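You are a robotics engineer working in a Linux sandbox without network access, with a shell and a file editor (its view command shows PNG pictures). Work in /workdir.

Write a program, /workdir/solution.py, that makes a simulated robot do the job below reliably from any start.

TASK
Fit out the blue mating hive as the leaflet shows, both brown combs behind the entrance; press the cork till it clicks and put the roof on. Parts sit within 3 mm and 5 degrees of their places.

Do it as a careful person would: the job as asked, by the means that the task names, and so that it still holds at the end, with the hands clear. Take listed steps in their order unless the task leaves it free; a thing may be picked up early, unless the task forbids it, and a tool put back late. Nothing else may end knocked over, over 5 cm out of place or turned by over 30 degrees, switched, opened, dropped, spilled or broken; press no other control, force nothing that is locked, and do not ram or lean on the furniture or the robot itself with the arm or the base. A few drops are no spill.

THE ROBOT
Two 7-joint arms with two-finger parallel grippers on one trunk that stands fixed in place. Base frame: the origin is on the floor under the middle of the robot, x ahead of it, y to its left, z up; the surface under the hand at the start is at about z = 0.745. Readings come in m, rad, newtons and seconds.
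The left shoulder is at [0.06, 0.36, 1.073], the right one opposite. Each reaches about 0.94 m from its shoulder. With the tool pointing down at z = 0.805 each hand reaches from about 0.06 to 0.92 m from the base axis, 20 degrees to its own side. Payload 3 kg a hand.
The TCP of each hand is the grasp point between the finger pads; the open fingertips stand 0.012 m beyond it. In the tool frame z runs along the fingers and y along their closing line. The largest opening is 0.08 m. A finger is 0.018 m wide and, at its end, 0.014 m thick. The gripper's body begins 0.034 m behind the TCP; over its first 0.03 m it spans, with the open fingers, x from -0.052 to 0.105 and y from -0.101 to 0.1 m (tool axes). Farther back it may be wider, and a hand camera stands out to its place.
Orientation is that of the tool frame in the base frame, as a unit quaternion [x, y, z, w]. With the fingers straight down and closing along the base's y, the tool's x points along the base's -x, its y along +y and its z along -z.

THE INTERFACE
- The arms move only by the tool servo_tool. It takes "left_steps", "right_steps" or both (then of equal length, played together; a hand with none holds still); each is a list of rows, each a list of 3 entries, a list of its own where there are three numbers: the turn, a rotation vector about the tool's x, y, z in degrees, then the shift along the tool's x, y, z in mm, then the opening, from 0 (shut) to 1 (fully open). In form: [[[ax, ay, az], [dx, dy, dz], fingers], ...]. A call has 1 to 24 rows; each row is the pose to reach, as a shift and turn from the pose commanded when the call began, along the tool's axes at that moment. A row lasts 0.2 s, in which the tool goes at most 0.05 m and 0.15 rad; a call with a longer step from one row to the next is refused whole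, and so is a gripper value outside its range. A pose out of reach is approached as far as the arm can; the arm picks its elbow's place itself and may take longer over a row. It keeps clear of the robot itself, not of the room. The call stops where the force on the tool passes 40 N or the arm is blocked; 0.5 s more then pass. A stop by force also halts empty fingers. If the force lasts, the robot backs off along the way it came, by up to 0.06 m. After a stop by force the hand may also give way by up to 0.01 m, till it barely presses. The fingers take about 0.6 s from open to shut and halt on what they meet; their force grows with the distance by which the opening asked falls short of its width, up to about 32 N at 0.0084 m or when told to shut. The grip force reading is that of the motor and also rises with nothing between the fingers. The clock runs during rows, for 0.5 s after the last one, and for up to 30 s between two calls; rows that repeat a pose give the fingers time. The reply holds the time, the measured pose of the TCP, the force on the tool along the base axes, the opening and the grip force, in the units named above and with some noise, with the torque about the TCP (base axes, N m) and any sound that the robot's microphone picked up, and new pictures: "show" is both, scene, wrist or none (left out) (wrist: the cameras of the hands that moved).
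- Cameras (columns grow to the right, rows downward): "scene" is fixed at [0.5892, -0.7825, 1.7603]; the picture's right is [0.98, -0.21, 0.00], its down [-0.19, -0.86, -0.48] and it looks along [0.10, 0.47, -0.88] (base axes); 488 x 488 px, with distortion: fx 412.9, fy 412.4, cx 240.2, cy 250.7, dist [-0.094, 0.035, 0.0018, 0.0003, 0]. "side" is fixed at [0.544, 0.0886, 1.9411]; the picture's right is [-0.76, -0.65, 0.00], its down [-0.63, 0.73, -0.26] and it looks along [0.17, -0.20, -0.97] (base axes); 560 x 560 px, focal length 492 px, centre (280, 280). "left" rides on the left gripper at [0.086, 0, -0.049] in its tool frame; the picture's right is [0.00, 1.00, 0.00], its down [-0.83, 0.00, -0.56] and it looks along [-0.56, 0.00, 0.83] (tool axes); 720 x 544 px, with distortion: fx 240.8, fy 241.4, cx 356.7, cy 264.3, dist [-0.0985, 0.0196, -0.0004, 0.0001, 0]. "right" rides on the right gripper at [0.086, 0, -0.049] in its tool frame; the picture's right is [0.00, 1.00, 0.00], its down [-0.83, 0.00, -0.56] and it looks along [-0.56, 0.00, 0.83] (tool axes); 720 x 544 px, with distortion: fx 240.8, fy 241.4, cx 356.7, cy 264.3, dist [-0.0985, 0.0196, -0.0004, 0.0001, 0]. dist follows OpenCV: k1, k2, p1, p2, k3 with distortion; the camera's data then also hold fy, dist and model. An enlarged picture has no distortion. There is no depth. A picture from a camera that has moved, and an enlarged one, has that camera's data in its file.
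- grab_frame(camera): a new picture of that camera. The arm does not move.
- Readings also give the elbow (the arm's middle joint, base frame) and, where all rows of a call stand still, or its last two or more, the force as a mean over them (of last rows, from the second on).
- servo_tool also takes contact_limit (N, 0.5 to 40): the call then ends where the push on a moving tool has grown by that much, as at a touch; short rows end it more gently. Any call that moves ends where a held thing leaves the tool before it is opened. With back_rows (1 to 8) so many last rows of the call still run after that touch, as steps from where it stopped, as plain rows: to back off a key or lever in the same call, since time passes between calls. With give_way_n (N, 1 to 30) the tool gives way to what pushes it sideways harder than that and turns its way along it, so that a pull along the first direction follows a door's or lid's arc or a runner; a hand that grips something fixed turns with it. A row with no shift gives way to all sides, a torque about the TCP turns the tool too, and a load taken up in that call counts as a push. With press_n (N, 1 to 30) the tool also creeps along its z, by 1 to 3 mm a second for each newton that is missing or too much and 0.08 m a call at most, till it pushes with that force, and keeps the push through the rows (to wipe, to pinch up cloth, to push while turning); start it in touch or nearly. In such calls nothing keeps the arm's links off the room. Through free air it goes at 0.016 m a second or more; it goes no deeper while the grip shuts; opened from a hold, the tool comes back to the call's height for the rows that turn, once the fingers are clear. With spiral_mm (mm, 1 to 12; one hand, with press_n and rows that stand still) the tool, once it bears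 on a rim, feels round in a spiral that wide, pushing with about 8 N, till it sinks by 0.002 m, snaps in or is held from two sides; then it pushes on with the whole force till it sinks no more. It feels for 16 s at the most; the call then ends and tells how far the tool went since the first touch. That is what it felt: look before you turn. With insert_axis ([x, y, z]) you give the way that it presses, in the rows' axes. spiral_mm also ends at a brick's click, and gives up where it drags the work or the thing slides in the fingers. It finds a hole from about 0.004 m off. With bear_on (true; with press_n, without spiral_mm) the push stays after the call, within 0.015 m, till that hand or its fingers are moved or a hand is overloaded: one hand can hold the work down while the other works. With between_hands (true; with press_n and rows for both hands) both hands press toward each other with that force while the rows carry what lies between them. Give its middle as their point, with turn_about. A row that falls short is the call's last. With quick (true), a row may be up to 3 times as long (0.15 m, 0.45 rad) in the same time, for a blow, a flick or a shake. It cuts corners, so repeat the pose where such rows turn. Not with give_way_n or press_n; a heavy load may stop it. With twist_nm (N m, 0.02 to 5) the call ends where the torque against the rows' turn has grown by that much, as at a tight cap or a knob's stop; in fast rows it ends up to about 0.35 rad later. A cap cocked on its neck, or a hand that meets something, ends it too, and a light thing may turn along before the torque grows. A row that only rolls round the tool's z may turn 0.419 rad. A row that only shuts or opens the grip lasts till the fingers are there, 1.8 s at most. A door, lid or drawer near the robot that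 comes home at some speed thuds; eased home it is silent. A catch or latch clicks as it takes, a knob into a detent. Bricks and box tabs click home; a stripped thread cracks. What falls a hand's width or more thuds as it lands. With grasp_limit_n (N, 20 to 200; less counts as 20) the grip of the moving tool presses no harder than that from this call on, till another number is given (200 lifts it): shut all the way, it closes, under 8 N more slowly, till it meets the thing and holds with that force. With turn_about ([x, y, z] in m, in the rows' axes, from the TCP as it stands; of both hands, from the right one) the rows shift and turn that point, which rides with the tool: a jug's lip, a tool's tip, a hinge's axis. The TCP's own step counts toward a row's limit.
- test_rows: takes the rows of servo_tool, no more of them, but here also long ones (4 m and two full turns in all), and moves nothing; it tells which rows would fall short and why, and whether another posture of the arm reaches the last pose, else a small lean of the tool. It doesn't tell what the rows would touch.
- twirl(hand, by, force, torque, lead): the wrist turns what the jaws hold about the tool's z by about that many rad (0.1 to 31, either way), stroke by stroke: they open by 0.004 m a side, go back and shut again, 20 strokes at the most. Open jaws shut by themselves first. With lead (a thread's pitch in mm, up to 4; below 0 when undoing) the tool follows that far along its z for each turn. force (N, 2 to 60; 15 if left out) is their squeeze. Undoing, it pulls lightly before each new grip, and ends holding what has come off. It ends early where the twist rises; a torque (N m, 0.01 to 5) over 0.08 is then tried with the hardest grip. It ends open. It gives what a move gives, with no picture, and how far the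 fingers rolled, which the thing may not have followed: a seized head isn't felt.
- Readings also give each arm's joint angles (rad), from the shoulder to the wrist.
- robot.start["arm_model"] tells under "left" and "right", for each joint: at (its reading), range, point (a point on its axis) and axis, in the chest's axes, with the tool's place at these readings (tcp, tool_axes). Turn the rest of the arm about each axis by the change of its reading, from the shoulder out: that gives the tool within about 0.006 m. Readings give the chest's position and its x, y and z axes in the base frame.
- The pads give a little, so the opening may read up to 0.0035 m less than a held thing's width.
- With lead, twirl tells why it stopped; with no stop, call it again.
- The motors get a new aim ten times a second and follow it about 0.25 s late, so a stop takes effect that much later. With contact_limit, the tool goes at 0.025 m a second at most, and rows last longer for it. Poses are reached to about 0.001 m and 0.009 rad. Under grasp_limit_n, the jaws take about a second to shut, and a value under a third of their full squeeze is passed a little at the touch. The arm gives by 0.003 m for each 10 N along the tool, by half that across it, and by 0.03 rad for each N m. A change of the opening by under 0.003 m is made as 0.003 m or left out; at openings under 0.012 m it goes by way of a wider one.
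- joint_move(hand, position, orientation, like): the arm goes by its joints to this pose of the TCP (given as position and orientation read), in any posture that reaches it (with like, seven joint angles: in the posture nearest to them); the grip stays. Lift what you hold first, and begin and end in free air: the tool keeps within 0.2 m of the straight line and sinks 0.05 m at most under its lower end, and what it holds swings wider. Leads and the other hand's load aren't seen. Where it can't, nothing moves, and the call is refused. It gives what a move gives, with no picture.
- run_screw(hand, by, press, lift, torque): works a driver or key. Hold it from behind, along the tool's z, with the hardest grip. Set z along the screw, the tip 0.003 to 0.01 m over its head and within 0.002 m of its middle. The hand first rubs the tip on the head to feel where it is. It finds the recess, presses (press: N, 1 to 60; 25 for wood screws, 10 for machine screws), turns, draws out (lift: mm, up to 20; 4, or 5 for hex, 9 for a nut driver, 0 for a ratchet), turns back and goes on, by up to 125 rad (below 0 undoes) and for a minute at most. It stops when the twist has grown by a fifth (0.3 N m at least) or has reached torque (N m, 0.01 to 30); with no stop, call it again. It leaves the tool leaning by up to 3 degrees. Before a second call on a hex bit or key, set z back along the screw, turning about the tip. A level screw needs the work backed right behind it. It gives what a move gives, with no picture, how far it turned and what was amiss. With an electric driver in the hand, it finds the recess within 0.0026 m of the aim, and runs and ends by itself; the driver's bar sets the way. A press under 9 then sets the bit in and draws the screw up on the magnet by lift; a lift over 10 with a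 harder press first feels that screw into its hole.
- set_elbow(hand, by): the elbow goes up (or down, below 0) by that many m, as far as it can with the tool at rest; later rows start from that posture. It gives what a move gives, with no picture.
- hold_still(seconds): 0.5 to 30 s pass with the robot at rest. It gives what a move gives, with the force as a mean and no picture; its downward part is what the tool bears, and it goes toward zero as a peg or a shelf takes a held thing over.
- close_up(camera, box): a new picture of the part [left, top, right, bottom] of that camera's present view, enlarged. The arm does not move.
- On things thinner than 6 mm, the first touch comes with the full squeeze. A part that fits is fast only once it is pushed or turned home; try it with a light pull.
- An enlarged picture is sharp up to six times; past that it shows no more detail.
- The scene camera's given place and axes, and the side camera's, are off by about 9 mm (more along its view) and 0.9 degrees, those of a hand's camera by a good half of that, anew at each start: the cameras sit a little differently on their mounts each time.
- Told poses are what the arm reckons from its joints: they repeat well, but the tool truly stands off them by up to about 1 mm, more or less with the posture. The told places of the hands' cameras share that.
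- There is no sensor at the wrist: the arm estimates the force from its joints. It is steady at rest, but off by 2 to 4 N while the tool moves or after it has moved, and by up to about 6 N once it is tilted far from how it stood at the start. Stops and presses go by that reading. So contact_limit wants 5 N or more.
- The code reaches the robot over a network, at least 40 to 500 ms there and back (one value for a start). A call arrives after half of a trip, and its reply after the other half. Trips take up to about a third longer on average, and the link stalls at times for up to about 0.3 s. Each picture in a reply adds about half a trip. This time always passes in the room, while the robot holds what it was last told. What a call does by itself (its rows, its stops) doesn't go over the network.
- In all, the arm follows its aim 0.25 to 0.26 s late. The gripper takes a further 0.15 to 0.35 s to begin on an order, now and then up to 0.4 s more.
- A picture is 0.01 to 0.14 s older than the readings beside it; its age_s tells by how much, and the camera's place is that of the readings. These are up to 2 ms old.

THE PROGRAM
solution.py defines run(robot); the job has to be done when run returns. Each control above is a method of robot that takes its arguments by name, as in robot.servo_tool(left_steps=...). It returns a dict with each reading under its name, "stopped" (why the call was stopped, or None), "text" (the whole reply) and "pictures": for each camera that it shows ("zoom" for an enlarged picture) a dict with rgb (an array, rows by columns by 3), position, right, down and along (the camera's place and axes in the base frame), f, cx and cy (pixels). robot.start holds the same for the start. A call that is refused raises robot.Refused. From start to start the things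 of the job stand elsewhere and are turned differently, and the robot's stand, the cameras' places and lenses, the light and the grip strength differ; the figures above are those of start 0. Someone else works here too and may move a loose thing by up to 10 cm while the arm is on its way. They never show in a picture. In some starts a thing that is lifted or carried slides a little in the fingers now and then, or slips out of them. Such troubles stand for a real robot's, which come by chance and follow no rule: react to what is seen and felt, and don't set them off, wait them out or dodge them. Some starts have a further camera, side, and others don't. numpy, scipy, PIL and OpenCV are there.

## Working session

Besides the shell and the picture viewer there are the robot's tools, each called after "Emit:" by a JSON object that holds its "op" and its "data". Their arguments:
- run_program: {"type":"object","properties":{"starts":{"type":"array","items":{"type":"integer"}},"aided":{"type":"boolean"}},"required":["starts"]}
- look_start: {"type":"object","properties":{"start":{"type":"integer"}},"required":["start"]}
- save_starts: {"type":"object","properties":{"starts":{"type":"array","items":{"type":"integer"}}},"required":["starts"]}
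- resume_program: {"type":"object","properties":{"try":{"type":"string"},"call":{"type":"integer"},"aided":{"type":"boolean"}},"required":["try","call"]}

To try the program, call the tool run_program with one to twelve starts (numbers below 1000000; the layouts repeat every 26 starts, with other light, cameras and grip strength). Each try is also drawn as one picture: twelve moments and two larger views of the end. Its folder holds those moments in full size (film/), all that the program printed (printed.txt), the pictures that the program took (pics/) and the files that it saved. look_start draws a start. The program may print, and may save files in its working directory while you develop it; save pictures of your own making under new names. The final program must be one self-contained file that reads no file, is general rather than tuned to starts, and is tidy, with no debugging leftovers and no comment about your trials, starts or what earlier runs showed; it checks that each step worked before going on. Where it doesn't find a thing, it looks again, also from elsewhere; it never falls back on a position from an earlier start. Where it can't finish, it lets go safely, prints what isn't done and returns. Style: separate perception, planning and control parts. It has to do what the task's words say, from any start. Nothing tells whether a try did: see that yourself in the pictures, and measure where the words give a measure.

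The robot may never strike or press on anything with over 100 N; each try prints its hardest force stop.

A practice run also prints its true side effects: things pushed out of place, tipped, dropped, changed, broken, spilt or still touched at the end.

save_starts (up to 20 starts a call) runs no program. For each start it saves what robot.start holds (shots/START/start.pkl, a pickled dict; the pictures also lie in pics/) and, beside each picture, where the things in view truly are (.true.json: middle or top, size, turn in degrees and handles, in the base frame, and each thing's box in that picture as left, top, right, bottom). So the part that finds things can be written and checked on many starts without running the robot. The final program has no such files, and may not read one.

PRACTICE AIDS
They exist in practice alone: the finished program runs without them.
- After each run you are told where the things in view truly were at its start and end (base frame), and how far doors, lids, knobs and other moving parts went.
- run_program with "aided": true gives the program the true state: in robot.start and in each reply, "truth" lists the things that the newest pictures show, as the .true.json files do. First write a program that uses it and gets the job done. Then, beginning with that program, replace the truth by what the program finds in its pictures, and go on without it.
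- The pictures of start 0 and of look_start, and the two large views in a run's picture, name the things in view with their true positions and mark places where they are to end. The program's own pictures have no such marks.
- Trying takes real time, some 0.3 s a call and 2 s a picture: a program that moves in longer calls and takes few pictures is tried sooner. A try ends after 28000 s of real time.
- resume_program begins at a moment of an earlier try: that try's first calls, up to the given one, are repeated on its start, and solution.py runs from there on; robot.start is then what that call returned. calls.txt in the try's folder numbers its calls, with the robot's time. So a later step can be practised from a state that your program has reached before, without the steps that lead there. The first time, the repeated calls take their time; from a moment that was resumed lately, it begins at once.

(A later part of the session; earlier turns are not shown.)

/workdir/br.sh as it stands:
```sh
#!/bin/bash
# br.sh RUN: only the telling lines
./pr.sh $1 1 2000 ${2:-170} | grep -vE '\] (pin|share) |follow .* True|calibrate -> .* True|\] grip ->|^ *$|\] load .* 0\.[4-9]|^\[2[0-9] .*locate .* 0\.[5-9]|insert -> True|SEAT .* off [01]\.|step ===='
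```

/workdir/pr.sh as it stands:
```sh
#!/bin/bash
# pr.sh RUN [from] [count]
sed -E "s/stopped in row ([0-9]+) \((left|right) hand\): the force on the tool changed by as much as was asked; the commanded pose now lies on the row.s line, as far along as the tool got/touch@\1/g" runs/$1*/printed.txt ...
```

```bash
cd /workdir; for s in 6 1 3; do echo "== $s"; ./br.sh 033_start$s 150 | grep -v 'from_table -> . c=[0-5]\.[0-9] .* to hive' | head -100; done
```

```text
== 6
[24 125s] locate fondant 0.00    
[52 406s] locate feeder 0.00    
[56 419s] locate feeder 0.62 hive [ 839. -100.  795.] yaw -15  true[ 0.9 -0.7 -0.2] tilt 0/0
[68 456s] locate fondant 0.00    
[79 498s] locate fondant 0.41  [833. 318. 784.] yaw 172  true[125.2 782.7  -6. ] tilt 92/0
[83 517s] locate fondant 0.00    
[88 535s] locate fondant 0.00    
[94 560s] locate fondant 0.00    
[105 599s] locate fondant 0.38  [499. 172. 799.] yaw 85  true[-209.   637.2    9.4] tilt 112/0
[109 619s] locate fondant 0.00    
[115 641s] locate fondant 0.00    
[122 673s] locate fondant 0.00    
fondant: the fondant was not found
[126 692s] locate fondant 0.00    
[132 715s] locate fondant 0.00    
[139 746s] locate fondant 0.00    
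[150 785s] locate fondant 0.92  [ 708. -466.  792.] yaw 90  true[ 0.  -0.7  1.5] tilt 1/0
[154 802s] locate fondant 0.84  [ 708. -466.  791.] yaw 90  true[ 0.1 -0.8  1.1] tilt 1/0
[154 803s] from_table -> r c=8.5 w=36 tcp=[0, -1, 63] lean=15 hd=-0 to feeder lean=15 hd=75
[171 861s] SEAT fondant 0.38/136 off 3.0mm 1.2deg [ 1.  -2.9 -0. ] [ 0.  -0.   1.2]  true[ 0.5 -0.1 -0.2] tilt 0/0
[171 862s] stroke fondant [-0.17  3.03 -0.  ] lean 30
[175 876s]    reply touch@12 touch@12 F [-1.6  0.6  0.9] z 839.2
[308 1341s] locate yellow frame 3 0.62 hive [789. -86. 800.] yaw -15  true[-0.2 -1.   0.9] tilt 0/0
[312 1354s] locate gate 0.76  [ 632. -335.  758.] yaw 159  true[ 0.4 -0.5 -0.1] tilt 90/90
[317 1371s] locate gate 0.62  [ 632. -336.  758.] yaw 159  true[ 0.4 -0.5  0.2] tilt 90/90
[317 1372s] from_table -> NONE
[317 1378s] draw_out c=0.6 w=53 lean=6 hd=29
[324 1408s] put_aside gate
[334 1461s] locate gate 0.76  [ 711. -464.  761.] yaw -38  true[ 0.8 -0.8 -0.6] tilt 63/64
[339 1474s] locate gate 0.74  [ 711. -464.  762.] yaw -38  true[ 0.6 -0.7 -0.2] tilt 64/64
[339 1478s] from_table -> r c=11.4 w=40 tcp=[0, 4, 49] lean=34 hd=52 to frame board lean=30 hd=-1
[363 1555s] SEAT gate 0.47/1013 off 2.5mm 0.1deg [ 0.3 -2.4  0.1] [ 0.   0.  -0.1]  true[-0.7 -1.  -0. ] tilt 1/5
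[379 1614s] load gate 0.38/248 [-0.4 -0.1 -0.2] [ 0.2 -0.7 -0.4]  true[ 0.1 -0.6  1. ] tilt 2/1
[410 1710s] locate cell holder 0.80  [ 760. -550.  783.] yaw -61  true[0.4 0.1 2.8] tilt 1/0
[410 1712s] from_table -> r c=0.3 w=13 tcp=[0, 0, 48] lean=1 hd=15 to inner cover lean=0 hd=75
[428 1764s] from_table -> r c=2.1 w=30 tcp=[0, 2, 27] lean=14 hd=30 to inner cover lean=15 hd=15
[448 1818s]    reply touch@10 touch@10 F [1.1 0.1 0.3] z 878.8
[449 1825s]    reply None heard: snap F [-1.5 -3.9 20.2] z 877.3
[451 1831s] press -> [False, True]
[451 1831s] from_table -> NONE
[451 1831s] drag roof
[451 1832s] stroke roof [-98.31  12.56   0.  ] lean 30
[455 1845s]    reply touch@9 touch@9 F [-0.6  1.   1.9] z 816.4
[464 1871s] locate roof 0.90  [837. 267. 787.] yaw 93  true[ 2.1  0.3 -0.6] tilt 0/0
The hive is fitted out.
[491 1971s] end
== 1
[47 334s] locate fondant 0.87  [ 657. -565.  790.] yaw 71  true[-0.8 -0.3  0.4] tilt 180/0
[52 350s] locate fondant 0.89  [ 657. -565.  790.] yaw 128  true[-0.8 -0.4  0.4] tilt 180/0
[52 351s] from_table -> r c=6.3 w=36 tcp=[0, 0, 63] lean=0 hd=-0 to feeder lean=0 hd=76
[68 402s] SEAT fondant 0.48/160 off 3.3mm 2.3deg [ 2.1  2.5 -0. ] [0.  0.  2.3]  true[ 0.2  0.1 -0.6] tilt 0/0
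[68 403s] stroke fondant [2.66 1.9  0.  ] lean 0
[72 413s]    reply touch@11 touch@11 F [-0.5  0.1  4.1] z 833.6
[96 482s] SEAT excluder 0.56/82 off 4.6mm 14.8deg [ 0.2 -9.7  5.8] [-14.8  -0.3  -0.3]  true[-0.4 -1.8  4. ] tilt 15/0
[140 633s] SEAT brown comb 2 0.67/92 off 2.1mm 0.2deg [ 0.4 -2.  -0. ] [-0.   0.   0.2]  true[-0.9 -1.7  0.5] tilt 0/0
[242 933s] locate cell holder 0.75  [ 637. -518.  768.] yaw -14  true[-0.6 -0.1  1.7] tilt 78/74
[247 952s] locate cell holder 0.78  [ 637. -518.  768.] yaw -15  true[-0.5 -0.1  1.5] tilt 78/74
[247 953s] from_table -> r c=4.5 w=13 tcp=[0, -6, 47] lean=36 hd=10 to inner cover lean=45 hd=75
[264 1004s] SEAT cell holder 0.95/503 off 4.4mm 0.5deg [-0.4  0.1  4.4] [ 0.3  0.4 -0.1]  true[-0.1  0.3  4.3] tilt 1/0
[268 1016s] from_table -> r c=0.8 w=30 tcp=[0, 0, 27] lean=1 hd=45 to inner cover lean=0 hd=60
[284 1061s] SEAT cork 0.91/571 off 3.1mm 0.3deg [0.2 1.  2.9] [-0.3 -0.1  0.6]  true[-0.3 -1.   1.1] tilt 0/0
[288 1072s] SEAT cork 0.91/1719 off 2.1mm 0.4deg [0.3 0.3 2. ] [-0.4 -0.   1. ]  true[ 0.  -0.5  0.3] tilt 0/0
[292 1084s]    reply touch@11 touch@11 F [ 0.3 -0.4  2.7] z 875.5
[293 1090s]    reply None heard: snap F [-4.9 -1.9 19. ] z 874.0
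[294 1094s] press -> [False, True]
[294 1094s] from_table -> l c=6.4 w=16 tcp=[-4, 0, 60] lean=30 hd=-42 to hive lean=30 hd=-14
[306 1125s]    reply stopped in row 9 (left hand): the held thing left the tool; the commanded pose is now the measured one stopped in row 9 (left han
roof: the left arm did not get there: stopped in row 9 (left hand): the held thing left the tool; the commanded pose is now the measured one
[310 1133s] locate roof 0.87  [857. 112. 788.] yaw -42  true[ 0.3 -1.2  0. ] tilt 0/0
[310 1134s] from_table -> l c=6.3 w=16 tcp=[4, 0, 60] lean=30 hd=-42 to hive lean=30 hd=-14
The hive is fitted out.
[333 1211s] end
== 3
[47 371s] locate fondant 0.97  [ 645. -492.  791.] yaw 10  true[-0.4  0.6  1. ] tilt 180/0
[52 390s] locate fondant 0.93  [ 645. -492.  791.] yaw 135  true[-0.5  0.7  1.1] tilt 180/0
[52 391s] from_table -> r c=6.7 w=36 tcp=[0, -1, 63] lean=15 hd=-15 to feeder lean=15 hd=43
[188 829s] locate gate 0.76  [ 621. -344.  757.] yaw -0  true[-0.4  0.8  0.3] tilt 46/47
[193 848s] locate gate 0.74  [ 620. -344.  758.] yaw -1  true[-0.5  0.8  0.8] tilt 46/47
[193 855s] from_table -> r c=9.6 w=40 tcp=[0, 4, 49] lean=16 hd=89 to frame board lean=30 hd=-1
[221 945s] locate gate 0.65 frame board [ 619. -413.  783.] yaw -91  true[-0.1  1.   0.9] tilt 5/5
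[265 1090s] from_table -> r c=0.3 w=13 tcp=[0, 0, 48] lean=1 hd=45 to inner cover lean=0 hd=60
[284 1153s] from_table -> r c=1.0 w=30 tcp=[0, -2, 27] lean=15 hd=30 to inner cover lean=15 hd=45
[300 1203s] SEAT cork 0.94/546 off 3.4mm 0.5deg [-0.4 -1.7  2.9] [-0.4  0.2 -2. ]  true[-2.3 -0.   2.2] tilt 1/0
[308 1225s]    reply touch@11 touch@11 F [-0.2  0.2  1.4] z 874.9
[309 1231s]    reply None heard: snap F [-5.  -3.8 19. ] z 873.2
[311 1235s] press -> [False, True]
[311 1236s] from_table -> NONE
[311 1236s] drag roof
[311 1237s] stroke roof [-109.36   22.12    0.  ] lean 30
[315 1250s]    reply touch@12 touch@12 F [-0.4 -0.7  3.2] z 818.5
[324 1279s] locate roof 0.84  [824. 206. 788.] yaw 39  true[-0.6  0.5 -0.3] tilt 0/0
The hive is fitted out.
[349 1352s] end
```

```bash
cd /workdir && ./br.sh 033_start4 150 | head -200
```

```text
[24 119s] locate fondant 0.00    
[29 306s] locate feeder 0.00    
[34 323s] locate feeder 0.51  [488. -48. 796.] yaw -89  true[-170.   597.    -3.4] tilt 98/0
[34 323s] from_table -> l c=5.2 w=3 tcp=[24, -4, 81] lean=53 hd=-180 to hive lean=45 hd=-32
[38 337s] follow feeder False 0.07/170 [-2.2  0.2  0.9] [ 0.   2.1 -0. ]  true[-170.9  597.6   -3.4] tilt 98/0
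feeder: the feeder is not where it was
[44 354s] locate feeder 0.00    
[49 373s] locate feeder 0.00    
[56 402s] locate feeder 0.00    
[63 422s] unwind right [-2.54 -0.45  1.91  1.7   0.44  1.31 -0.72]
[64 426s] unwind -> [-0.46  0.19  0.03  1.72 -0.01  1.24 -0.43]
[70 444s] locate feeder 0.51  [ 659. -645.  799.] yaw 90  true[ 1.2 -0.1  0.1] tilt 0/0
[74 459s] locate feeder 0.49  [ 658. -645.  799.] yaw 90  true[ 0.4 -0.1 -0.2] tilt 0/0
[74 460s] from_table -> r c=0.2 w=3 tcp=[24, 0, 78] lean=0 hd=-0 to hive lean=0 hd=148
[104 573s] follow roof board False 0.51/304 [ 0.   0.1 -0.1] [0. 0. 0.]  true[ -93.6 -682.8   -0.2] tilt 0/0
[104 581s] locate fondant 0.00    
[115 614s] follow roof board False 0.56/183 [ 0.2 -0.4 -0.1] [-0.   0.  -0.1]  true[ -41.1 -683.1   -0.2] tilt 0/0
[115 623s] locate fondant 0.00    
[126 675s] locate fondant 0.00    
fondant: the fondant was not found
[137 714s] locate fondant 0.51  [1066. -171.  800.] yaw -121  true[424.4 399.4   9.6] tilt 93/0
[141 734s] locate fondant 0.00    
[145 750s] locate fondant 0.00    
[151 768s] locate fondant 0.00    
[162 801s] locate fondant 0.00    
[173 844s] locate fondant 0.40  [1076. -176.  798.] yaw -126  true[434.  393.6   7.7] tilt 90/0
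[177 863s] locate fondant 0.00    
[181 877s] locate fondant 0.43  [1094. -190.  785.] yaw 167  true[451.8 380.4  -4.7] tilt 7/0
[181 880s] locate fondant 0.43  [1093. -190.  788.] yaw 167  true[451.  379.8  -1.7] tilt 14/0
[181 880s] from_table -> NONE
[181 880s] drag fondant
[181 893s] drag fondant
[181 919s] from_table -> r c=0.0 w=12 tcp=[17, 54, 92] lean=0 hd=58 to None lean=0 hd=78
[181 939s] from_table -> r c=0.1 w=12 tcp=[17, -54, 92] lean=0 hd=58 to None lean=0 hd=-12
[181 944s] slide r c=0.1 w=12 tcp=[17, -54, 92] lean=0 hd=58 to None lean=0 hd=-12 [ 0.68 -0.18] -12
[195 1028s] locate hive 0.69  [ 672. -192.  795.] yaw -12  true[ 0.3 -0.5 -0.4] tilt 1/0
[195 1028s] from_table -> NONE
[195 1028s] drag fondant
[195 1039s] drag fondant
[195 1087s] drag fondant
fondant: no hand can get at it
[195 1098s] locate fondant 0.00    
[195 1098s] locate fondant 0.00    
[195 1099s] locate fondant 0.00    
[207 1159s] locate fondant 0.81  [ 643. -570.  791.] yaw -59  true[0.6 0.  1.1] tilt 1/0
[211 1176s] locate fondant 0.85  [ 642. -570.  790.] yaw -59  true[0.4 0.2 0.5] tilt 0/0
[211 1177s] from_table -> r c=6.2 w=36 tcp=[0, 0, 63] lean=0 hd=31 to feeder lean=2 hd=79
[218 1197s]    reply stopped in row 10 (right hand): the held thing left the tool; the commanded pose is now the measured one stopped in row 10 (right
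fondant: the right arm did not get there: stopped in row 10 (right hand): the held thing left the tool; the commanded pose is now the measured one
[222 1208s] locate fondant 0.81  [ 672. -620.  775.] yaw -65  true[ 0.4 -0.4  0.4] tilt 90/90
[227 1228s] locate fondant 0.78  [ 673. -621.  775.] yaw 115  true[ 0.5 -0.5  0.1] tilt 90/90
[227 1245s] from_table -> NONE
[227 1248s] drag fondant
[227 1249s] stroke fondant [-86.7  -49.82   0.  ] lean 0
[231 1277s]    reply touch@9 touch@9 F [0.3 1.  1.9] z 804.6
[240 1317s] locate fondant 0.98  [ 603. -664.  775.] yaw 111  true[-0.  -0.4  0.4] tilt 90/90
[245 1335s] locate fondant 0.98  [ 603. -664.  775.] yaw 111  true[ 0.1 -0.3  0.4] tilt 90/90
[245 1350s] from_table -> r c=21.2 w=66 tcp=[8, -1, 33] lean=45 hd=21 to None lean=45 hd=45
[265 1430s] locate fondant 0.84  [ 642. -633.  796.] yaw 46  true[ 0.6 -0.2  0.2] tilt 90/90
[270 1447s] locate fondant 0.88  [ 642. -633.  796.] yaw 45  true[ 0.5 -0.3  0.3] tilt 90/90
[270 1448s] from_table -> r c=9.9 w=36 tcp=[0, 4, 62] lean=45 hd=135 to feeder lean=45 hd=79
[291 1514s] SEAT fondant 0.08/478 off 2.4mm 3.4deg [-0.4  2.4  0. ] [-0.  -0.  -0.5]  true[ 3.7  0.3 -0.7] tilt 2/180
[295 1526s] SEAT fondant 0.08/368 off 4.6mm 2.0deg [-3.9  2.4  0. ] [ 0.  -0.  -0.3]  true[ 7.1 -0.1 -1. ] tilt 1/180
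[295 1528s] locate fondant 0.00    
[300 1547s] SEAT fondant 0.07/753 off 3.3mm 2.0deg [ 1.2  3.1 -0. ] [-0.   0.  -0.1]  true[ 1.7  1.  -0.9] tilt 1/180
[300 1551s] locate fondant 0.00    
[307 1579s] SEAT fondant 0.11/1125 off 4.1mm 2.1deg [1.5 3.8 0. ] [ 0.   0.  -0.8]  true[ 1.1  0.4 -0.8] tilt 1/180
[307 1587s] locate fondant 0.00    
[308 1597s] unwind left [ 1.55 -0.22 -0.91  2.5   0.88  0.04 -1.16]
[309 1601s] unwind -> [-0.43  0.18 -0.    1.72  0.    1.23 -0.44]
[321 1628s] SEAT fondant 0.60/166 off 4.4mm 2.0deg [-1.   4.3 -0. ] [-0.   0.  -0.5]  true[ 4.   0.2 -1.8] tilt 1/180
[321 1628s] locate fondant 0.62 feeder [ 762. -199.  788.] yaw 168  true[ 4.   0.2 -1.8] tilt 1/180
[325 1638s] SEAT fondant 0.09/335 off 3.8mm 2.0deg [ 1.6  3.4 -0. ] [-0.  -0.  -0.4]  true[ 1.4  0.7 -0.5] tilt 1/180
[325 1640s] locate fondant 0.00 feeder   
[330 1657s] SEAT fondant 0.07/749 off 3.9mm 2.0deg [1.8 3.5 0. ] [-0.  -0.   0.3]  true[ 0.9  0.9 -0.6] tilt 1/180
[330 1661s] locate fondant 0.00 feeder   
[337 1684s] SEAT fondant 0.13/1110 off 4.2mm 2.0deg [1.6 3.9 0. ] [ 0.   0.  -0.5]  true[ 1.1  0.4 -0.6] tilt 1/180
[337 1691s] locate fondant 0.00 feeder   
[349 1723s] SEAT fondant 0.64/142 off 3.8mm 2.0deg [ 1.5  3.5 -0. ] [ 0.   0.  -0.5]  true[ 1.7  1.3 -0.9] tilt 1/180
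[349 1723s] locate fondant 0.62 feeder [ 760. -198.  789.] yaw 168  true[ 1.7  1.3 -0.9] tilt 1/180
[353 1732s] SEAT fondant 0.09/283 off 4.6mm 2.0deg [3.4 3.  0. ] [ 0.  -0.  -0.2]  true[-0.1  1.1 -0.6] tilt 1/180
[353 1734s] locate fondant 0.00 feeder   
[358 1753s] SEAT fondant 0.08/754 off 3.7mm 2.0deg [ 1.3  3.4 -0. ] [-0.   0.  -0.2]  true[ 1.5  0.7 -0.5] tilt 1/180
[358 1757s] locate fondant 0.00 feeder   
[365 1784s] SEAT fondant 0.12/1120 off 4.1mm 2.0deg [1.6 3.8 0. ] [ 0.   0.  -0.5]  true[ 1.2  0.4 -0.4] tilt 1/180
[365 1791s] locate fondant 0.00 feeder   
[377 1826s] SEAT fondant 0.58/74 off 4.0mm 2.1deg [ 0.3  4.  -0. ] [-0.  -0.   0.7]  true[ 2.5 -0.  -1.1] tilt 1/180
[377 1826s] locate fondant 0.62 feeder [ 760. -199.  789.] yaw 169  true[ 2.5 -0.  -1.1] tilt 1/180
[381 1837s] SEAT fondant 0.10/333 off 3.8mm 2.0deg [1.5 3.4 0. ] [ 0.  -0.  -0.4]  true[ 1.5  0.9 -0.6] tilt 1/180
[381 1839s] locate fondant 0.00 feeder   
[386 1856s] SEAT fondant 0.07/748 off 3.6mm 2.0deg [1.6 3.2 0. ] [-0.  -0.  -0.5]  true[ 1.4  0.9 -0.6] tilt 1/180
[386 1860s] locate fondant 0.00 feeder   
[393 1881s] SEAT fondant 0.13/1122 off 4.2mm 2.1deg [1.5 3.9 0. ] [ 0.   0.  -0.6]  true[ 1.4  0.3 -0.6] tilt 1/180
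[393 1888s] locate fondant 0.00 feeder   
fondant: the fondant was not found
[397 1911s] SEAT fondant 0.08/362 off 4.4mm 2.0deg [-2.8  3.4 -0. ] [ 0.  -0.  -0.1]  true[ 5.6 -0.3 -0.5] tilt 1/180
[397 1913s] locate fondant 0.00 feeder   
[402 1931s] SEAT fondant 0.08/750 off 3.7mm 2.0deg [1.1 3.5 0. ] [0.  0.  0.2]  true[ 1.6  0.4 -0.5] tilt 1/180
[402 1935s] locate fondant 0.00 feeder   
[409 1962s] SEAT fondant 0.13/1128 off 3.9mm 2.0deg [1.5 3.6 0. ] [-0.   0.  -0.6]  true[ 1.2  0.4 -0.4] tilt 1/180
[409 1969s] locate fondant 0.00 feeder   
[421 2006s] SEAT fondant 0.63/161 off 4.2mm 2.0deg [1.6 3.9 0. ] [-0.   0.  -0.3]  true[ 1.4  1.1 -1.3] tilt 1/180
[421 2006s] locate fondant 0.62 feeder [ 759. -198.  789.] yaw 168  true[ 1.4  1.1 -1.3] tilt 1/180
[425 2016s] SEAT fondant 0.07/329 off 4.3mm 2.0deg [ 3.  3. -0.] [0.  0.  0.1]  true[-0.   1.1 -0.6] tilt 1/180
[425 2018s] locate fondant 0.00 feeder   
[430 2033s] SEAT fondant 0.07/749 off 4.2mm 2.3deg [2.4 3.5 0. ] [ 0.  -0.   1.1]  true[ 0.4  0.7 -0.5] tilt 1/180
[430 2038s] locate fondant 0.00 feeder   
[437 2066s] SEAT fondant 0.13/1120 off 4.1mm 2.0deg [1.5 3.8 0. ] [ 0.   0.  -0.4]  true[ 1.2  0.1 -0.5] tilt 1/180
[437 2074s] locate fondant 0.00 feeder   
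[449 2109s] SEAT fondant 0.61/142 off 4.2mm 2.0deg [ 1.5  3.9 -0. ] [ 0.   0.  -0.4]  true[ 1.7  0.9 -0.6] tilt 1/180
[449 2109s] locate fondant 0.62 feeder [ 760. -198.  789.] yaw 168  true[ 1.7  0.9 -0.6] tilt 1/180
[453 2121s] SEAT fondant 0.11/328 off 3.8mm 2.0deg [1.6 3.4 0. ] [ 0.  -0.  -0.3]  true[ 1.5  0.5 -0.3] tilt 1/180
[453 2124s] locate fondant 0.00 feeder   
[458 2144s] SEAT fondant 0.09/753 off 3.9mm 2.0deg [1.5 3.6 0. ] [-0. -0. -0.]  true[ 1.3  0.6 -0.4] tilt 1/180
[458 2149s] locate fondant 0.00 feeder   
[465 2178s] SEAT fondant 0.12/1118 off 4.1mm 2.0deg [1.6 3.8 0. ] [ 0.   0.  -0.4]  true[ 1.2  0.4 -0.3] tilt 1/180
[465 2186s] locate fondant 0.00 feeder   
[477 2222s] SEAT fondant 0.61/74 off 4.2mm 2.1deg [ 0.5  4.1 -0. ] [-0.   0.   0.7]  true[ 2.1 -0.1 -1. ] tilt 1/180
[477 2222s] locate fondant 0.62 feeder [ 760. -199.  789.] yaw 169  true[ 2.1 -0.1 -1. ] tilt 1/180
[481 2230s] SEAT fondant 0.10/337 off 3.7mm 2.0deg [1.6 3.4 0. ] [ 0.  -0.  -0.3]  true[ 1.3  0.6 -0.1] tilt 1/180
[481 2232s] locate fondant 0.00 feeder   
[486 2247s] SEAT fondant 0.08/754 off 3.6mm 2.0deg [1.5 3.3 0. ] [-0.   0.  -0.1]  true[ 1.4  0.7 -0.4] tilt 1/180
[486 2251s] locate fondant 0.00 feeder   
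[493 2271s] SEAT fondant 0.13/1116 off 3.8mm 2.0deg [1.6 3.5 0. ] [-0.   0.  -0.5]  true[ 1.3  0.6 -0.3] tilt 1/180
[493 2277s] locate fondant 0.00 feeder   
fondant: the fondant was not found
[497 2293s] SEAT fondant 0.07/317 off 4.9mm 2.0deg [ 3.6  3.3 -0. ] [-0.  -0.   0.1]  true[-0.7  1.1 -0.4] tilt 1/180
[497 2295s] locate fondant 0.00 feeder   
[502 2311s] SEAT fondant 0.08/749 off 3.9mm 2.0deg [1.5 3.6 0. ] [ 0.   0.  -0.3]  true[ 1.3  0.5 -0.6] tilt 1/180
[502 2316s] locate fondant 0.00 feeder   
[509 2341s] SEAT fondant 0.15/1112 off 4.1mm 2.1deg [1.6 3.8 0.1] [ 0.  -0.  -0.6]  true[ 1.2  0.4 -0.5] tilt 1/180
[509 2347s] locate fondant 0.54  [816.  40. 778.] yaw -178  true[ 58.  239.4 -11.6] tilt 7/180
[509 2347s] from_table -> NONE
[509 2350s] drag fondant
[509 2350s] draw_out c=4.3 w=36 lean=18 hd=-90
[511 2363s] follow fondant False 0.21/191 [-0.6 -1.7 -0.7] [ 0.8 -0.1 -2.7]  true[ 58.5 241.6 -12.1] tilt 6/180
fondant: the fondant is not where it was
[516 2376s] locate fondant 0.82  [1080. -140.  794.] yaw 97  true[321.7  59.    4.4] tilt 112/180
[516 2377s] locate fondant 0.82  [1080. -140.  794.] yaw 97  true[321.7  59.    4.4] tilt 112/180
[516 2379s] locate fondant 0.82  [1080. -140.  794.] yaw 97  true[321.7  59.    4.4] tilt 112/180
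[516 2379s] from_table -> NONE
[516 2379s] drag fondant
[516 2389s] drag fondant
[516 2422s] drag fondant
fondant: no hand can get at it
[516 2432s] from_table -> r c=3.6 w=4 tcp=[0, 0, 81] lean=0 hd=1 to hive lean=0 hd=78
[536 2492s] from_table -> r c=1.7 w=18 tcp=[0, 0, 73] lean=1 hd=0 to hive lean=0 hd=78
[555 2542s] from_table -> r c=3.6 w=18 tcp=[0, 0, 77] lean=0 hd=0 to hive lean=0 hd=78
[574 2594s] from_table -> r c=4.5 w=18 tcp=[0, -2, 80] lean=15 hd=0 to hive lean=15 hd=78
[581 2606s]    reply stopped in row 6 (right hand): the held thing left the tool; the commanded pose is now the measured one stopped in row 6 (right h
yellow frame 1: the right arm did not get there: stopped in row 6 (right hand): the held thing left the tool; the commanded pose is now the measured o
[586 2614s] locate yellow frame 1 0.71 frame board [ 795. -526.  804.] yaw -90  true[ 0.3 -0.2  0.4] tilt 0/0
[586 2614s] from_table -> r c=4.4 w=18 tcp=[0, 2, 80] lean=15 hd=0 to hive lean=15 hd=78
[607 2661s] from_table -> r c=3.7 w=18 tcp=[0, -1, 77] lean=16 hd=0 to hive lean=15 hd=78
[626 2705s] from_table -> r c=3.7 w=18 tcp=[0, -1, 77] lean=16 hd=0 to hive lean=15 hd=78
[645 2764s] from_table -> r c=3.5 w=16 tcp=[0, -12, 50] lean=5 hd=157 to hive lean=0 hd=78
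[661 2813s]    reply touch@6 touch@6 F [ 0.5 -0.9 -0.2] z 833.9
[662 2816s] insert -> False above seat [ 0.5 -1.1 36.1] [-0.5 -0.2 -0.2] F [ 1.7  0.9 -0.8]
[670 2838s] from_table -> r c=0.8 w=14 tcp=[1, 0, 19] lean=1 hd=140 to hive lean=0 hd=168
[692 2910s] from_table -> r c=0.3 w=13 tcp=[0, 0, 48] lean=0 hd=30 to inner cover lean=0 hd=60
[708 2957s] from_table -> r c=0.7 w=30 tcp=[0, 0, 27] lean=2 hd=45 to inner cover lean=0 hd=60
[728 3012s]    reply touch@9 touch@9 F [ 1.3 -0.1  0.4] z 873.0
[729 3018s]    reply None heard: snap F [-5.8 -3.6 20.6] z 871.9
[730 3023s] press -> [False, True]
[730 3023s] from_table -> NONE
[730 3023s] drag roof
[730 3023s] stroke roof [-100.15   27.17    0.  ] lean 30
[734 3036s]    reply touch@9 touch@9 F [ 0. -1.  2.] z 818.9
[743 3067s] locate roof 0.90  [838. 153. 787.] yaw 92  true[ 0.   1.1 -0.7] tilt 1/0
[743 3067s] from_table -> l c=6.1 w=16 tcp=[4, 0, 60] lean=30 hd=-87 to hive lean=30 hd=-12
Not done: fondant
[767 3141s] end
```

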